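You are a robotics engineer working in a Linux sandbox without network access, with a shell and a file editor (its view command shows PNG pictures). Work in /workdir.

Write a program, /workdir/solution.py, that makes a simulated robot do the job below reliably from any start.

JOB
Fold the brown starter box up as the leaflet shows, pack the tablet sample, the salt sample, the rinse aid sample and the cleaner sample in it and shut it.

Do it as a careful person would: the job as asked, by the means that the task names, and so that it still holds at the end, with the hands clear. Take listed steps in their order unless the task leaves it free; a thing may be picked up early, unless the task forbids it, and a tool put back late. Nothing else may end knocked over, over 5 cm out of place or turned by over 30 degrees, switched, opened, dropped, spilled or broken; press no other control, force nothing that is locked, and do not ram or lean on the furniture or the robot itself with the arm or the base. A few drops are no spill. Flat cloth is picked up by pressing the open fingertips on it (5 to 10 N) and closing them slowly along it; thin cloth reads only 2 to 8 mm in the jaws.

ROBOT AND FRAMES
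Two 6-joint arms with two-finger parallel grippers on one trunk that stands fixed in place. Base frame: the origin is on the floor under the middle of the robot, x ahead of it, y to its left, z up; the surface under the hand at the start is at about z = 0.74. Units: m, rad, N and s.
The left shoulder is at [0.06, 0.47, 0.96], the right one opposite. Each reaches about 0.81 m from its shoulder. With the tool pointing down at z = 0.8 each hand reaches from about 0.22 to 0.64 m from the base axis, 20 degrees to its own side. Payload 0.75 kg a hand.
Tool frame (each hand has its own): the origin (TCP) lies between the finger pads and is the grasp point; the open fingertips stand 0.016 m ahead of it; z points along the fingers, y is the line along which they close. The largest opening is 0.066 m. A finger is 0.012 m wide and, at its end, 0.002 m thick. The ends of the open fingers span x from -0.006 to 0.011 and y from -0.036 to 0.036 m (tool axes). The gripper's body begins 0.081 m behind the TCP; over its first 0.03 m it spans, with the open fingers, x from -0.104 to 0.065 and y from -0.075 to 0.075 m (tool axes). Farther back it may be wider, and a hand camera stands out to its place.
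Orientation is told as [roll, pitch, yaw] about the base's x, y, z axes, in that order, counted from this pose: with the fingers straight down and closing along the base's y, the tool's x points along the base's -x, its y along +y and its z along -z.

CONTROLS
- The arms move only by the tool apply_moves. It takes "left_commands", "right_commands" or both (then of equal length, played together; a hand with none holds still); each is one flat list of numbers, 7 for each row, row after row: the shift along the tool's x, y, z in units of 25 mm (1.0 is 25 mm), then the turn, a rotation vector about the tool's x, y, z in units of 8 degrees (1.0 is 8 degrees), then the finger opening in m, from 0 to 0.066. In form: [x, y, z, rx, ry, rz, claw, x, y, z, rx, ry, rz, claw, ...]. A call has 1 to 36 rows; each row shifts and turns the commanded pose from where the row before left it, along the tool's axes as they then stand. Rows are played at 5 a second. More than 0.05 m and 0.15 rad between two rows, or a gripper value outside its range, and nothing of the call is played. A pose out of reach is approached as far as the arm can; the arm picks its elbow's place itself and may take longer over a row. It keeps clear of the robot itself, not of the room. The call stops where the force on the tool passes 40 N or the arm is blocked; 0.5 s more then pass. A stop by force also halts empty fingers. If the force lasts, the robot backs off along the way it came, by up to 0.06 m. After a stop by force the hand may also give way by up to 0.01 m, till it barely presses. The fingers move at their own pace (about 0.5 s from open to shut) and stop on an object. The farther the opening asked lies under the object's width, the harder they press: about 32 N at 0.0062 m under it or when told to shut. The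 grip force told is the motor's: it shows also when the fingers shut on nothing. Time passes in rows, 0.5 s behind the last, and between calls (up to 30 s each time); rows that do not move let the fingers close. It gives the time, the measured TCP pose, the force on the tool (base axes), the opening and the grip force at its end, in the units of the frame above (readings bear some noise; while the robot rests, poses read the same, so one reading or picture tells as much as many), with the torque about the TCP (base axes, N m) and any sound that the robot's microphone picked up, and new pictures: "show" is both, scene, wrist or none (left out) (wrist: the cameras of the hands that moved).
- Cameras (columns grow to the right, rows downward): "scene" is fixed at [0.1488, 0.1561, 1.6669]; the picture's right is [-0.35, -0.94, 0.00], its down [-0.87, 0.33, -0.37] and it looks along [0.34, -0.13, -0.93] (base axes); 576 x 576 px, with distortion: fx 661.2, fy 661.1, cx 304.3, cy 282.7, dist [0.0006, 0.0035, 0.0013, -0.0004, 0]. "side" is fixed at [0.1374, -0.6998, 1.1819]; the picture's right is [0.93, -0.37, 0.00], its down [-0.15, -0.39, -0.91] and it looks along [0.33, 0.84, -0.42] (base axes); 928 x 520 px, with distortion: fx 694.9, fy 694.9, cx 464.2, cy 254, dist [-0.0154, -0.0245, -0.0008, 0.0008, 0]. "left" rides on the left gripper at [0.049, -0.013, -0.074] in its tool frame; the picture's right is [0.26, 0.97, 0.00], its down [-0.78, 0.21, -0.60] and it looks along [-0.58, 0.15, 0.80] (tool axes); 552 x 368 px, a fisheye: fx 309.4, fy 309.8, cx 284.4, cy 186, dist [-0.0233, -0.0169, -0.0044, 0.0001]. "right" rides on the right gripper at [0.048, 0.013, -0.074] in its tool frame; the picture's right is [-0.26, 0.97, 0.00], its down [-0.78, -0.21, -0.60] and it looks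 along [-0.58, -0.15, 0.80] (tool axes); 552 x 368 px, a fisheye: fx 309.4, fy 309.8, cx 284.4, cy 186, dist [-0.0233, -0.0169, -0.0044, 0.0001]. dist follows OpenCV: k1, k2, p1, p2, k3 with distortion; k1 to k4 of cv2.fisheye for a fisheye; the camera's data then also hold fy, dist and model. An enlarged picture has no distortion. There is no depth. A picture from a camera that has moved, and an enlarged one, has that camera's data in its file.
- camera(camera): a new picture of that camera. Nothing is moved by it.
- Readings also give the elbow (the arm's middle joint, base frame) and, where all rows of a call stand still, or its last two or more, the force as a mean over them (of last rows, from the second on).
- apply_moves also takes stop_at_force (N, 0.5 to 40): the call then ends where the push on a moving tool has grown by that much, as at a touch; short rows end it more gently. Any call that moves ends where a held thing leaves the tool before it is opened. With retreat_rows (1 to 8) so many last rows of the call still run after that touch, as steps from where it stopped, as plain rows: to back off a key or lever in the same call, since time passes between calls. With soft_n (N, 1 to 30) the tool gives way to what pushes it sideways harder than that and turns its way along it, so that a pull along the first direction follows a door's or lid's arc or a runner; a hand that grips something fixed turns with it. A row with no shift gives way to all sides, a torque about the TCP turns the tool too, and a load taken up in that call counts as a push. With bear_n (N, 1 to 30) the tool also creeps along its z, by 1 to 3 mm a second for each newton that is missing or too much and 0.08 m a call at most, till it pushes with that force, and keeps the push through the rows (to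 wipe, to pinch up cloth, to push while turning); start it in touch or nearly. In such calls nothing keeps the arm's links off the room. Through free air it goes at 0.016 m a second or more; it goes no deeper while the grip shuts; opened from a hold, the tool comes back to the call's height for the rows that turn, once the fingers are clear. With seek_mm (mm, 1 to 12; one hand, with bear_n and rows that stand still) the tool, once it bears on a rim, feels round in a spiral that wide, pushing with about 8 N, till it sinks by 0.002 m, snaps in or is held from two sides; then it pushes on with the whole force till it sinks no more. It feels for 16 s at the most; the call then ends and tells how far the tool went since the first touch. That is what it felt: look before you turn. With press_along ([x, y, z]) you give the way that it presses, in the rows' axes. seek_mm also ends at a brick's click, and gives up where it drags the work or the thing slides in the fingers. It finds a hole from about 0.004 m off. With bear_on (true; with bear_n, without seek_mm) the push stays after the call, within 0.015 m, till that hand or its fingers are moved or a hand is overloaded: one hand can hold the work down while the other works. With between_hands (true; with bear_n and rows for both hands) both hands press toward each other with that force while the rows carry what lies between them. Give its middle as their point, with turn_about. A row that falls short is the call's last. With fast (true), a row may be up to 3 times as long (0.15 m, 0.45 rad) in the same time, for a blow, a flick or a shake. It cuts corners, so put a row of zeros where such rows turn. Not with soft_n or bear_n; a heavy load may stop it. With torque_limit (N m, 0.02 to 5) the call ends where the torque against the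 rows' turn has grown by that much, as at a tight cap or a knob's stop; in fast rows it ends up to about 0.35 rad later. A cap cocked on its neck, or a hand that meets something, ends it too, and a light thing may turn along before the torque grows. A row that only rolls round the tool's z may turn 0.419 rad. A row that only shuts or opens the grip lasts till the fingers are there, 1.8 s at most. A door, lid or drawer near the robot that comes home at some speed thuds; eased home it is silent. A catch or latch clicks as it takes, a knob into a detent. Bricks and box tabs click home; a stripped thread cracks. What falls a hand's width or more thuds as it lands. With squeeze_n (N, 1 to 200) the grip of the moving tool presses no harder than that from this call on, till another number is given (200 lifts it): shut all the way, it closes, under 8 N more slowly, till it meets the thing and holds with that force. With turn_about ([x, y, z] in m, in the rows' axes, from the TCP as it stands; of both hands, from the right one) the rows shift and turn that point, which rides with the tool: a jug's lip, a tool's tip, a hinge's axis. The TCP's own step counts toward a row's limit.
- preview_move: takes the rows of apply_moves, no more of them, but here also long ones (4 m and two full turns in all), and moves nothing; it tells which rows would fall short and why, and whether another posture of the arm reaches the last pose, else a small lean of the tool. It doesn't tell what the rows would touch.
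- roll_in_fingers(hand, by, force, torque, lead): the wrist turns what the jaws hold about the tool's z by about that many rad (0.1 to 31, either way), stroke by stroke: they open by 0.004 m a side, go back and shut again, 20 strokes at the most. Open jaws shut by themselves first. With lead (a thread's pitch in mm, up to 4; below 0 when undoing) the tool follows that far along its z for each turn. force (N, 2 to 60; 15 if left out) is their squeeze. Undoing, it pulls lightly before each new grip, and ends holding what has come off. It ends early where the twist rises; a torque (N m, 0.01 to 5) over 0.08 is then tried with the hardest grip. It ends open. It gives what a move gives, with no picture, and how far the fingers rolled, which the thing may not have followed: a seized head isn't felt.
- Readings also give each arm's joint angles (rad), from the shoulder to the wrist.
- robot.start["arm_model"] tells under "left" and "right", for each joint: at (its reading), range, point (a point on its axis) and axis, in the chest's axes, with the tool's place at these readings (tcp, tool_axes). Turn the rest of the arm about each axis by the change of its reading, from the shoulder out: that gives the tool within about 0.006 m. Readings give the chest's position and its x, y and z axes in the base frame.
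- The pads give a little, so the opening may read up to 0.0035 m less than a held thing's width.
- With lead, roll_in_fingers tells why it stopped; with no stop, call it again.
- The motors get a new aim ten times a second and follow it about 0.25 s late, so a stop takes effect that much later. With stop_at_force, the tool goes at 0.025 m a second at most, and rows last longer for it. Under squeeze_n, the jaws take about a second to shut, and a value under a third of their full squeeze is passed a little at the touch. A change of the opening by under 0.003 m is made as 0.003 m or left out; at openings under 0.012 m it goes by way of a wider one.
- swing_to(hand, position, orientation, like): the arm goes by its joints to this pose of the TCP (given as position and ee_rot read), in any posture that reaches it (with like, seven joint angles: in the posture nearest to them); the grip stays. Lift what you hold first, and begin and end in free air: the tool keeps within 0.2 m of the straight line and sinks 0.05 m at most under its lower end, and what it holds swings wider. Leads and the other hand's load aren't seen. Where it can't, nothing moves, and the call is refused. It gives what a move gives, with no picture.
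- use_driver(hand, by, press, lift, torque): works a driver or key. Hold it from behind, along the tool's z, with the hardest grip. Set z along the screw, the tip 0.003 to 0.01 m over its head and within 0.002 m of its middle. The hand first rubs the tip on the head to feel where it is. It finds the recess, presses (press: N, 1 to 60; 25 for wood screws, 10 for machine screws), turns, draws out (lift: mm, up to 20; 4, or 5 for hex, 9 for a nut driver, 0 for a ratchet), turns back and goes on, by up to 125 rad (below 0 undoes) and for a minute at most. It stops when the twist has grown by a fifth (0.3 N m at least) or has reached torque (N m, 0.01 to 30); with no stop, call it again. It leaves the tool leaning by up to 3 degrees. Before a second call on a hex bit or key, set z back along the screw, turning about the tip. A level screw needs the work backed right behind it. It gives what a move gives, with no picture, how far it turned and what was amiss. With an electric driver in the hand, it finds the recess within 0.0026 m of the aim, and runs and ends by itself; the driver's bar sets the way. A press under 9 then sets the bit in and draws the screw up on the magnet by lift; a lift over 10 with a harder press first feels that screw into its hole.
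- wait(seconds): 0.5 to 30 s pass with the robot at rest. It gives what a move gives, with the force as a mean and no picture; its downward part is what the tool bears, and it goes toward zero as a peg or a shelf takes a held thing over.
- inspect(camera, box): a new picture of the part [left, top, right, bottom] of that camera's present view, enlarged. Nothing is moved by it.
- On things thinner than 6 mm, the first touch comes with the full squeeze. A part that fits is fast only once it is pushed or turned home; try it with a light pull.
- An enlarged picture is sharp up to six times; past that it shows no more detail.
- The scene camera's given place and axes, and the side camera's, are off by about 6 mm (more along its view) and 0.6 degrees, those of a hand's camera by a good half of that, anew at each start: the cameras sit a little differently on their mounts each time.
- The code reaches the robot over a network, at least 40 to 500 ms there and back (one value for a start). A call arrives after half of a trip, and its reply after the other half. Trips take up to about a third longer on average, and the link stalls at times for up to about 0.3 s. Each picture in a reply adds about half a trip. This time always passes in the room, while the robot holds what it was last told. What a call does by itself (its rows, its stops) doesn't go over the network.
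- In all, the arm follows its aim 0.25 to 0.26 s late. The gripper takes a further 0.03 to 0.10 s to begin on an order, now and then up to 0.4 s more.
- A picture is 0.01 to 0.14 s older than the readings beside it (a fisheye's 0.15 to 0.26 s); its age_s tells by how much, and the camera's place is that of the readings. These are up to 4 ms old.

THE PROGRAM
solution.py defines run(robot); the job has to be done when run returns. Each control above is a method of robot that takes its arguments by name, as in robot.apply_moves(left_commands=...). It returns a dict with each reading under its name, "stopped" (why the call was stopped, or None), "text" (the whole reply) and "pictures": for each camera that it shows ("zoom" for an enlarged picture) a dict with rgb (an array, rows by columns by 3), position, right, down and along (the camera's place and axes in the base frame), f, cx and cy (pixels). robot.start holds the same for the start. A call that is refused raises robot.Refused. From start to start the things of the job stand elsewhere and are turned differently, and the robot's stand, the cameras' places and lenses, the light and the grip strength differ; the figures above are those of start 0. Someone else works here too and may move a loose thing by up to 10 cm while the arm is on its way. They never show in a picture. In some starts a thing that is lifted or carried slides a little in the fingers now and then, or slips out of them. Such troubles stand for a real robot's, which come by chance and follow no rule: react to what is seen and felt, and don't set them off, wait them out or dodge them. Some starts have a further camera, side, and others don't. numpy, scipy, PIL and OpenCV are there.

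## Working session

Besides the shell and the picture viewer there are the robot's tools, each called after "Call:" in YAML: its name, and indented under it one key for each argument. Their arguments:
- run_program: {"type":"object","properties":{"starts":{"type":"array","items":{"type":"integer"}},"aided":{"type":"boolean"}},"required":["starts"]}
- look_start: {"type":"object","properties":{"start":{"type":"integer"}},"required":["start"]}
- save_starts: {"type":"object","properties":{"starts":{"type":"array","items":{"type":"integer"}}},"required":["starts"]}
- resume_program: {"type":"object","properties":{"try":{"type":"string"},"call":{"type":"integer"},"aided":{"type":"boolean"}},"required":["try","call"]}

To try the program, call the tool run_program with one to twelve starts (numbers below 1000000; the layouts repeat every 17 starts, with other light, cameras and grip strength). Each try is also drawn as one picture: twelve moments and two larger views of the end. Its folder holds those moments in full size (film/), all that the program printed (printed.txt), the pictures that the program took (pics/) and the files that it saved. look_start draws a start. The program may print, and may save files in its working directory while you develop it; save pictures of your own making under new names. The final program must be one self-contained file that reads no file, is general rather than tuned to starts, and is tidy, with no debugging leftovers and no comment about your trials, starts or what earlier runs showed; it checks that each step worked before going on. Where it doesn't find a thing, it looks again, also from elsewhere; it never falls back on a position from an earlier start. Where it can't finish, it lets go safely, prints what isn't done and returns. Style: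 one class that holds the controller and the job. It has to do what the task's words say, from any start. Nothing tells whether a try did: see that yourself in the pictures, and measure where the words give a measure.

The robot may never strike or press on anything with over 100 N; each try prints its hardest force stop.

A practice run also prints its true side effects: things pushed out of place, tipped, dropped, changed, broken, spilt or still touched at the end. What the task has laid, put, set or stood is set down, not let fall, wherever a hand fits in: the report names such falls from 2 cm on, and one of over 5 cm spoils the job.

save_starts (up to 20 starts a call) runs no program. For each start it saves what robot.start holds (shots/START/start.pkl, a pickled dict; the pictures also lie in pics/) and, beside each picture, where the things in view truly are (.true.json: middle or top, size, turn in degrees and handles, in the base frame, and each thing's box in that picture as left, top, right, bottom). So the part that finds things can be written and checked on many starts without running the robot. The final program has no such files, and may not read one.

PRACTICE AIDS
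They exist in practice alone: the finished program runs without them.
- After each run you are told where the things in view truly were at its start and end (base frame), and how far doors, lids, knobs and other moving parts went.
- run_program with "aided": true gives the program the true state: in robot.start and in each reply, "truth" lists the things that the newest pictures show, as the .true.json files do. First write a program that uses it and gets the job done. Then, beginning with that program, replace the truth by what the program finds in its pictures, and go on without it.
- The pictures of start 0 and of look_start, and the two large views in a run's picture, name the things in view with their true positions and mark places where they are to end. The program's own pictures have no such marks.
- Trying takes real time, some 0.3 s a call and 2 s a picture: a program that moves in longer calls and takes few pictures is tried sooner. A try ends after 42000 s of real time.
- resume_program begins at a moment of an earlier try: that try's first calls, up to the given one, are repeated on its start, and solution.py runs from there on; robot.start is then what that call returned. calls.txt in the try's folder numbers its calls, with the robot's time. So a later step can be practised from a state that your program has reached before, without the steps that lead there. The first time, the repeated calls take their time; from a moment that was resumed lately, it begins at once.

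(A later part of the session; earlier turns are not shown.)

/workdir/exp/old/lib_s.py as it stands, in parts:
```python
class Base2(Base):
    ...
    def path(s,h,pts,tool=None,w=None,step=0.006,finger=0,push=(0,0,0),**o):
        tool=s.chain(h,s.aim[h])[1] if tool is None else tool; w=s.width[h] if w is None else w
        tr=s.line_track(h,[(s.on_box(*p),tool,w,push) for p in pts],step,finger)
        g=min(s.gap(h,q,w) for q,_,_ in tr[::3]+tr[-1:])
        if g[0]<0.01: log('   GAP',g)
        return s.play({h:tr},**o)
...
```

```bash
cd /workdir; grep -n "^class \|^def \|^import \|^from " solution.py; echo; grep -n -i "trial\|start [0-9]\|layout\|debug\|todo\|earlier run\|practice\|aided\|truth\|print(" solution.py; echo; sed -n 1,110p solution.py; echo ...; tail -120 solution.py
```

```text
2:import re
3:from collections import Counter
5:import cv2
6:import numpy as np
7:from scipy.optimize import minimize
8:from scipy.spatial import ConvexHull, cKDTree
9:from scipy.spatial.transform import Rotation
109:def turn(vector):
118:def turn_vector(matrix):
122:def about_x(angle):
127:def about_y(angle):
132:def about_z(angle):
137:def unit(vector):
142:def wrap(angle):
146:def attitude(heading, tilt, roll=0.0):
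151:def straddling(inward, tilt, lean, flip):
158:class Setback(Exception):
162:class Unfinished(Exception):
166:class StarterBoxJob:
2060:def run(robot):

867:        eye, trial, best = self.camera_pose(view)[0], self.estimate.copy(), (-np.inf,)
869:            trial[SLOTS["box"]][2] = yaw
870:            centre, shape = trial[SLOTS["box"]][:2] + about_z(yaw)[:2, 1] * 0.059, np.zeros((131, 131), np.uint8)
871:            for corners in self.panel_corners(trial):
933:        lowest, trial = (-46 if name.startswith(("ear", "rear")) else -2) * DEG, self.estimate.copy()
937:            trial[SLOTS[name]] = angle
938:            return self.evidence(views, trial) - 2 * np.log1p(((angle - expected) / (15 * DEG)) ** 2)
1758:        bearing, others = self.bearing(hand, top), cKDTree(np.vstack([self.obstacles([name]), self.footprint()])[:, :2])
1810:    def footprint(self):
1881:                print(f"{what}: {setback}")
1991:            print(f"packing the {name} sample: {setback}")
2055:                print(f"Gave up at {trouble}. Not done: {', '.join(what for what, _ in stages[number:])}.")
2057:        print("The box is folded, packed and shut.")

"""Fold the starter box, pack the four samples and shut it."""
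import re
from collections import Counter

import cv2
import numpy as np
from scipy.optimize import minimize
from scipy.spatial import ConvexHull, cKDTree
from scipy.spatial.transform import Rotation

MM = 0.001
DEG = np.pi / 180
TABLE = 0.74
HANDS = ("left", "right")
OTHER = {"left": "right", "right": "left"}
SIDE = {"left": 1, "right": -1}
OPEN = 0.066
UP = np.array([0.0, 0.0, 1.0])
FREE = np.zeros(3)
HOVER = 0.11

# A crease on the robot's side is broken only with the box's middle this far within the table's edge, which bears it.
BEARING_INSET = 0.118

# A move's cost grows by one for each degree of strain in a joint and by two for each mm of room that it lacks.
EASY_COST, WORST_COST = 22, 160

# Arm: link lengths, joint limits and the behaviour of the servos.
SHOULDER = {hand: np.array([0.06, 0.47 * SIDE[hand], 0.96]) for hand in HANDS}
UPPER_ARM = np.array([0.05955, 0.0, 0.3])
FOREARM = 0.3
WRIST = 0.1998
JOINT_LOW = np.array([-2.0, -1.2, 0.42, -1.9, 0.2, -2.9])
JOINT_HIGH = np.array([2.0, 1.17, 2.7, 1.9, 2.05, 2.9])
EASY_LOW = np.array([-110, -60, 42, -100, 22, -150]) * DEG
EASY_HIGH = np.array([110, 60, 150, 100, 112, 150]) * DEG
TRUNK_FRONT, TRUNK_TOP = 0.172, 0.895
READ_SIGNS = {"left": np.array([-1, 1, 1, -1, 1, -1]), "right": np.ones(6)}
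FRICTION_BAND = np.array([0.09, 0.78, 0.36, 0.14, 0.18, 0.14]) * DEG
SAG = np.array([0.0, 0.144, 0.13, 0.4, 0.4, 0.0]) * DEG
STIFFNESS = np.array([43.0, 250.0, 227.0, 10.4, 37.0, 10.4])
TOOL_DOWN = np.diag([-1.0, 1.0, -1.0])
FLANGE = np.array([[0.0, 0.0, 1.0], [0.0, 1.0, 0.0], [-1.0, 0.0, 0.0]])

# Hand, in tool axes (mm). A finger is given for the +y side of a shut hand.
FINGERTIP = np.array([2.6, 0.0, 16.5]) * MM
FINGER = np.array([
    [7.4, 0.5, 17.0], [-2.1, 0.5, 16.2], [7.4, 1.6, 17.0], [-2.1, 1.6, 16.2],
    [16.5, 5.0, -28], [15, 26, -28], [-19, 5, -28], [-19, 26, -28],
    [27, 6, -42], [27, 26, -42], [27, 7, -60], [27, 26, -60],
    [-33, 7, -64], [-33, 26, -64], [12, 7, -81], [12, 26, -81], [-26, 7, -81], [-26, 26, -81]]) * MM
FINGER_OUTLINE = [((7.4, 1.6, 17.0), (12.0, 16.6, -10.0)), ((7.4, 0.6, 17.0), (-2.1, 0.5, 16.2)),
                  ((-2.1, 0.5, 16.2), (-13.5, 3.5, -13.8))]
FINGER_FACES = ConvexHull(FINGER).equations
HAND_BLOCKS = np.array([((-30, -75, -109), (16, 75, -81)), ((-33, -40, -109), (30, 40, -100)),
                        ((40, -27, -96), (66, 27, -70)), ((-104, -24, -158), (-52, 24, -104)),
                        ((-55, -22, -150), (22, 22, -105)), ((-42, -32, -215), (22, 32, -145))]) * MM

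# The blank, lying flat (mm): x across, y from the front wall to the lid, z up from the card's middle.
CARD = 3.0
PANELS = {
    "base": (None, None, None, [(-91.5, -71.5), (91.5, -71.5), (91.5, 71.5), (-91.5, 71.5)], ""),
    "front": ("base", (0, -71.5), (-1, 0), [(-91.5, -116.5), (91.5, -116.5), (91.5, -71.5), (-91.5, -71.5)], "13"),
    "top": ("front", (0, -116.5), (-1, 0), [(-88.5, -123.5), (88.5, -123.5), (88.5, -116.5), (-88.5, -116.5)], "13"),
    "inner": ("top", (0, -123.5), (-1, 0),
              [(-88.5, -123.5), (-85.5, -165.5), (-68, -165.5), (-65, -168.5), (-35, -168.5), (-32, -165.5),
               (32, -165.5), (35, -168.5), (65, -168.5), (68, -165.5), (85.5, -165.5), (88.5, -123.5)], "013579a"),
    "back": ("base", (0, 71.5), (1, 0), [(-91.5, 71.5), (91.5, 71.5), (91.5, 116.5), (-91.5, 116.5)], "13"),
    "lid": ("back", (0, 116.5), (1, 0), [(-87, 116.5), (87, 116.5), (87, 249.5), (-87, 249.5)], ""),
    "flap": ("lid", (0, 249.5), (1, 0), [(-82, 249.5), (82, 249.5), (70, 286), (-70, 286)], "123"),
}
for sign, mark in ((1, "+"), (-1, "-")):
    for name, parent, pivot, axis, corners, cuts in (
            ("side", "base", (91.5, 0), (0, -1), [(91.5, -68), (136.5, -68), (136.5, 68), (91.5, 68)], "1"),
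            ("ear", "side" + mark, (115, -68), (-1, 0),
             [(94, -68), (94, -126), (124.5, -126), (134.7, -105.5), (134.7, -68)], "0123"),
            ("rear", "side" + mark, (115, 68), (1, 0),
             [(135, 68), (135, 100.5), (124.5, 121), (94.3, 121), (94.3, 68)], "0123"),
            ("wing", "lid", (87, 183), (0, -1),
             [(87, 243), (87, 124), (95, 125.5), (103, 130.5), (110, 138), (117, 148.5), (124.5, 164), (124.5, 229)],
             "1234567")):
        PANELS[name + mark] = (parent, (sign * pivot[0], pivot[1]), (axis[0], sign * axis[1]),
                               [(sign * x, y) for x, y in corners], cuts)
FOLDS = [name for name in PANELS if name != "base"]

# The samples, in packing order: size (mm), tint (log of red and of blue over green), and berth in the box (mm, degrees).
SAMPLES = {"rinse aid": ((64, 32, 18), (-0.52, 0.47), (-35, 35, 0)),
           "cleaner": ((56, 36, 18), (0.50, -0.90), (35, 34, 0)),
           "tablet": ((62, 40, 18), (0.26, 0.52), (-31, -21, 90)),
           "salt": ((62, 40, 18), (-0.82, -0.04), (31, -21, 90))}
CORNERS = np.array([(x, y, z) for x in (-0.5, 0.5) for y in (-0.5, 0.5) for z in (0, 1)])

# Where each unknown sits in the vector that the pictures refine, and how well it is known beforehand.
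SLOTS = {"left": slice(0, 12), "right": slice(12, 24), "scene": slice(24, 30), "box": slice(30, 33)}
SLOTS.update({"left camera": slice(6, 12), "right camera": slice(18, 24)})
SLOTS.update({name: slice(33 + i, 34 + i) for i, name in enumerate(FOLDS)})
ARM_SPREAD = np.r_[np.array([1.2, 1.2, 1.2, 3, 2.5, 3]) * DEG, [4 * MM] * 3, [0.4 * DEG] * 3]
SPREAD = np.r_[ARM_SPREAD, ARM_SPREAD, [8 * MM] * 3, [0.7 * DEG] * 3, 0.05, 0.05, 0.3, [0.5] * len(FOLDS)]

# How an edge of the card shows in a picture, and how far each kind is trusted.
OUTLINE, DARK_LINE, SHADING = range(3)
TRUST = np.array([1.0, 0.7, 0.5])

# Shapes (degrees) from which a chain of panels is fitted: unrolled, sprung back and rolled; open, ajar and shut.
SHAPES = ({"front": 47, "top": 18, "inner": 1}, {"front": 45, "top": 55, "inner": 58}, {"front": 89, "top": 75, "inner": 103},
          {"back": 15, "lid": 20, "flap": 64}, {"back": 50, "lid": 45, "flap": 64}, {"back": 88, "lid": 92, "flap": 86})


def turn(vector):
    angle = np.sqrt(vector[0] ** 2 + vector[1] ** 2 + vector[2] ** 2)
...
            self.fold_ear(hand, name, spots, min(140 + 5 * end + 8 * self.attempt("fold", name), 155))

    def close_front(self):
        hand = self.front_hand()
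        raised = self.is_rolled(70) or self.angle("front") > 30
        if self.bring(0.395, 0.01, 0.22, 0.3, 0.03 if raised else 0.012, inset=0.1):
            return
        if raised:
            self.attempt("roll")
            self.roll_front()
        elif self.on_panel("inner", 0, -165.5)[2] < TABLE + 0.0095 or self.stayed_down("front"):
            self.doubtful = ["front", "top"]
            self.pry(hand, self.on_box(0, -71.5, 0), self.on_box(0, -165.5, 0),
                     [(abs(y - 10) / 8, (0, y)) for y in range(0, 41, 10)], 34, (6, 7, 5)[self.attempt("crack", "front") % 3])
            self.expect({"front": 8})
        else:
            self.attempt("fold", "front")
            self.fold_over(hand, "front", 0, self.on_panel("inner", 0, -165.5), 100,
                           [(abs(y + 10) / 8, (0, y)) for y in range(-10, 31, 10)], 4)

    def front_is_closed(self):
        return self.angle("front") > 80 and self.is_rolled(165) and (self.clicks >= 2 or self.tries["roll",] > 4)

    def raise_wing(self, name, x):
        sign, hand = (1 if name.endswith("+") else -1), self.lid_hand()
        if self.bring(x, 0.07, 0.095, 0.335, inset=BEARING_INSET - 0.005 if sign == self.near() else 0.05):
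            return
        if self.lies_flat(name):
            return self.tilt_box(name, 190, ["side-" if sign > 0 else "side+"], min(42 + 3 * self.attempt("crack", name), 48))
        spots = [(abs(x - 20) / 10 + abs(y - 170) / 15, (-sign * x, y)) for x in (-20, 0, 25, 50) for y in range(130, 176, 15)]
        self.fold_over(hand, name, 196, self.on_panel(name, sign * 124.5, 196),
                       min(163 + 8 * self.attempt("fold", name), 180), spots)

    def raise_flap(self):
        """The flap is left short of square: its spring against the front wall is what holds the lid shut."""
        hand = self.lid_hand()
        if self.bring(0.385, 0.055, 0.095, 0.335):
            return
        if self.lies_flat("flap"):
            return self.tilt_box("flap", 0, ["side+", "side-"], min(40 + 3 * self.attempt("crack", "flap"), 46))
        spots = [(abs(x) / 10 + abs(y - 180) / 15, (x, y)) for x in (-25, 0, 25) for y in range(130, 176, 15)]
        self.fold_over(hand, "flap", 0, self.on_panel("flap", 0, 286),
                       min(115 + 8 * self.attempt("fold", "flap"), 135), spots, 4)

    def pack_sample(self, name):
        try:
            if name in self.samples:
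                self.pack(name)
        except (Setback, self.robot.Refused) as setback:
            print(f"packing the {name} sample: {setback}")
            self.back_off()
        self.find_sample(name)

    def is_shut(self, least):
        return self.angle("back") + self.angle("lid") > least

    def close_lid(self):
        if self.is_shut(150):
            self.attempt("press")
            self.press_lid()
        elif self.angle("back") > 22:
            self.shut_lid()
        else:
            self.fill()
            self.raise_back(70)

    def survey_table(self):
        for name in SAMPLES:
            self.find_sample(name)
        view = self.look("scene")
        self.find_table_edge(view)
        self.map_clutter(view)

    def fold_tray(self):
        near, far = ("+", "-")[::self.near()]
        for name, x in (("side" + near, 0.42), ("side" + far, 0.355)):
            self.persist("raising the side walls", lambda: self.angle(name) > 85, self.raise_side, name, x)
        for name, x in (("ear" + far, 0.355), ("rear" + far, 0.355), ("ear" + near, 0.412), ("rear" + near, 0.412)):
            self.persist("turning the ears in", lambda: self.angle(name) > 62, self.turn_ear, name, x)
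        self.persist("rolling the front wall over", self.front_is_closed, self.close_front)

    def fold_lid(self):
        near, far = ("+", "-")[::self.near()]
        for name, x in (("wing" + near, 0.4), ("wing" + far, 0.365)):
            self.persist("raising the lid's wings", lambda: self.angle(name) > 89, self.raise_wing, name, x)
        self.persist("raising the lid's flap", lambda: self.angle("flap") > 50, self.raise_flap)
        where = 0.382, 0.055, 0.095, 0.28, 0.014
        self.persist("sliding the box within reach", lambda: self.better_place(*where) is None, self.bring, *where)

    def fill(self):
        self.survey_table()
        left_out = []
        for name in SAMPLES:
            try:
                self.persist(f"packing the {name} sample", lambda: self.is_packed(name), self.pack_sample, name)
            except Unfinished as step:
                left_out.append(str(step))
        if left_out:
            raise Unfinished(" and ".join(left_out))

    def shut(self):
        self.persist("shutting the lid", lambda: self.is_shut(171 if self.last_try == ("press",) else 177),
                     self.close_lid, moves=8)

    def work(self):
        stages = [("finding the blank", self.calibrate), ("finding the samples", self.survey_table),
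                  ("folding the tray", self.fold_tray), ("folding the lid's wings and flap", self.fold_lid),
                  ("packing the samples", self.fill), ("shutting the box", self.shut)]
        for number, (_, stage) in enumerate(stages):
            try:
                stage()
            except (Unfinished, Setback, self.robot.Refused) as trouble:
                self.back_off()
                print(f"Gave up at {trouble}. Not done: {', '.join(what for what, _ in stages[number:])}.")
                return
        print("The box is folded, packed and shut.")


def run(robot):
    StarterBoxJob(robot).work()
```

```bash
cd /workdir; export OMP_NUM_THREADS=1; for d in runs/126_* runs/127_*; do cmp -s solution.py $d/solution.py && echo -n "same " || echo -n "DIFF($d) "; done; echo; python3 - <<'E'
from PIL import Image, ImageDraw
import glob, os
S=380
sheet=Image.new('RGB',(S*4,S*2))
for k,d in enumerate(sorted(glob.glob('runs/127_*'))):
    fs=sorted(glob.glob(f'{d}/pics/*.png'),key=lambda f:int(os.path.basename(f).split('_')[0]))
    f=[f for f in fs if 'zoom' in f][-1]
    im=Image.open(f).convert('RGB'); im.thumbnail((S,S))
    ImageDraw.Draw(im).text((4,4),f'{d[-4:]} {os.path.basename(f)}',fill=(255,255,0))
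    sheet.paste(im,((k%4)*S,(k//4)*S))
sheet.save('view/ends127.png')
E
```

```text
same same same same same same same same same same same same same same same same same 
```

View /workdir/view/ends127.png

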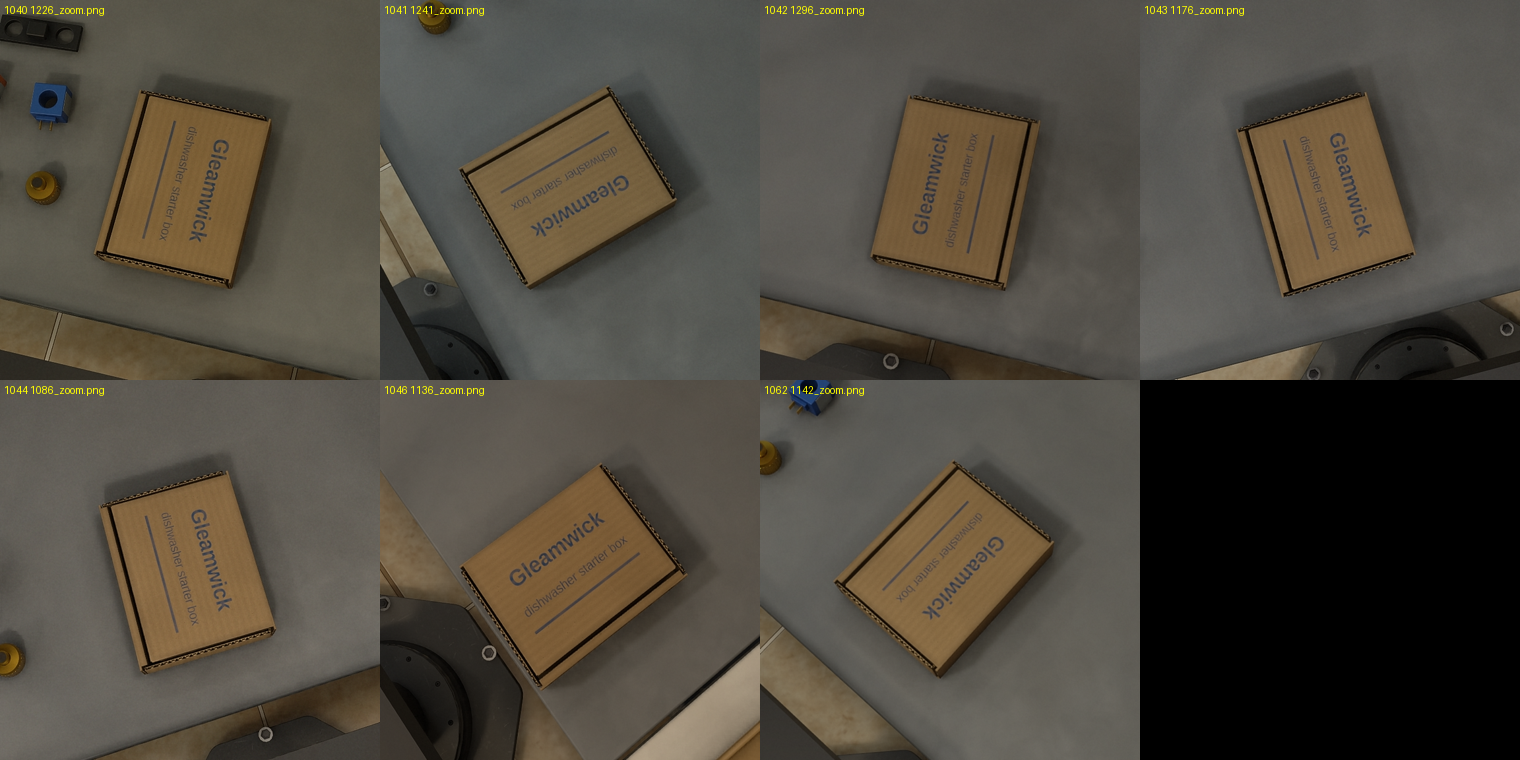

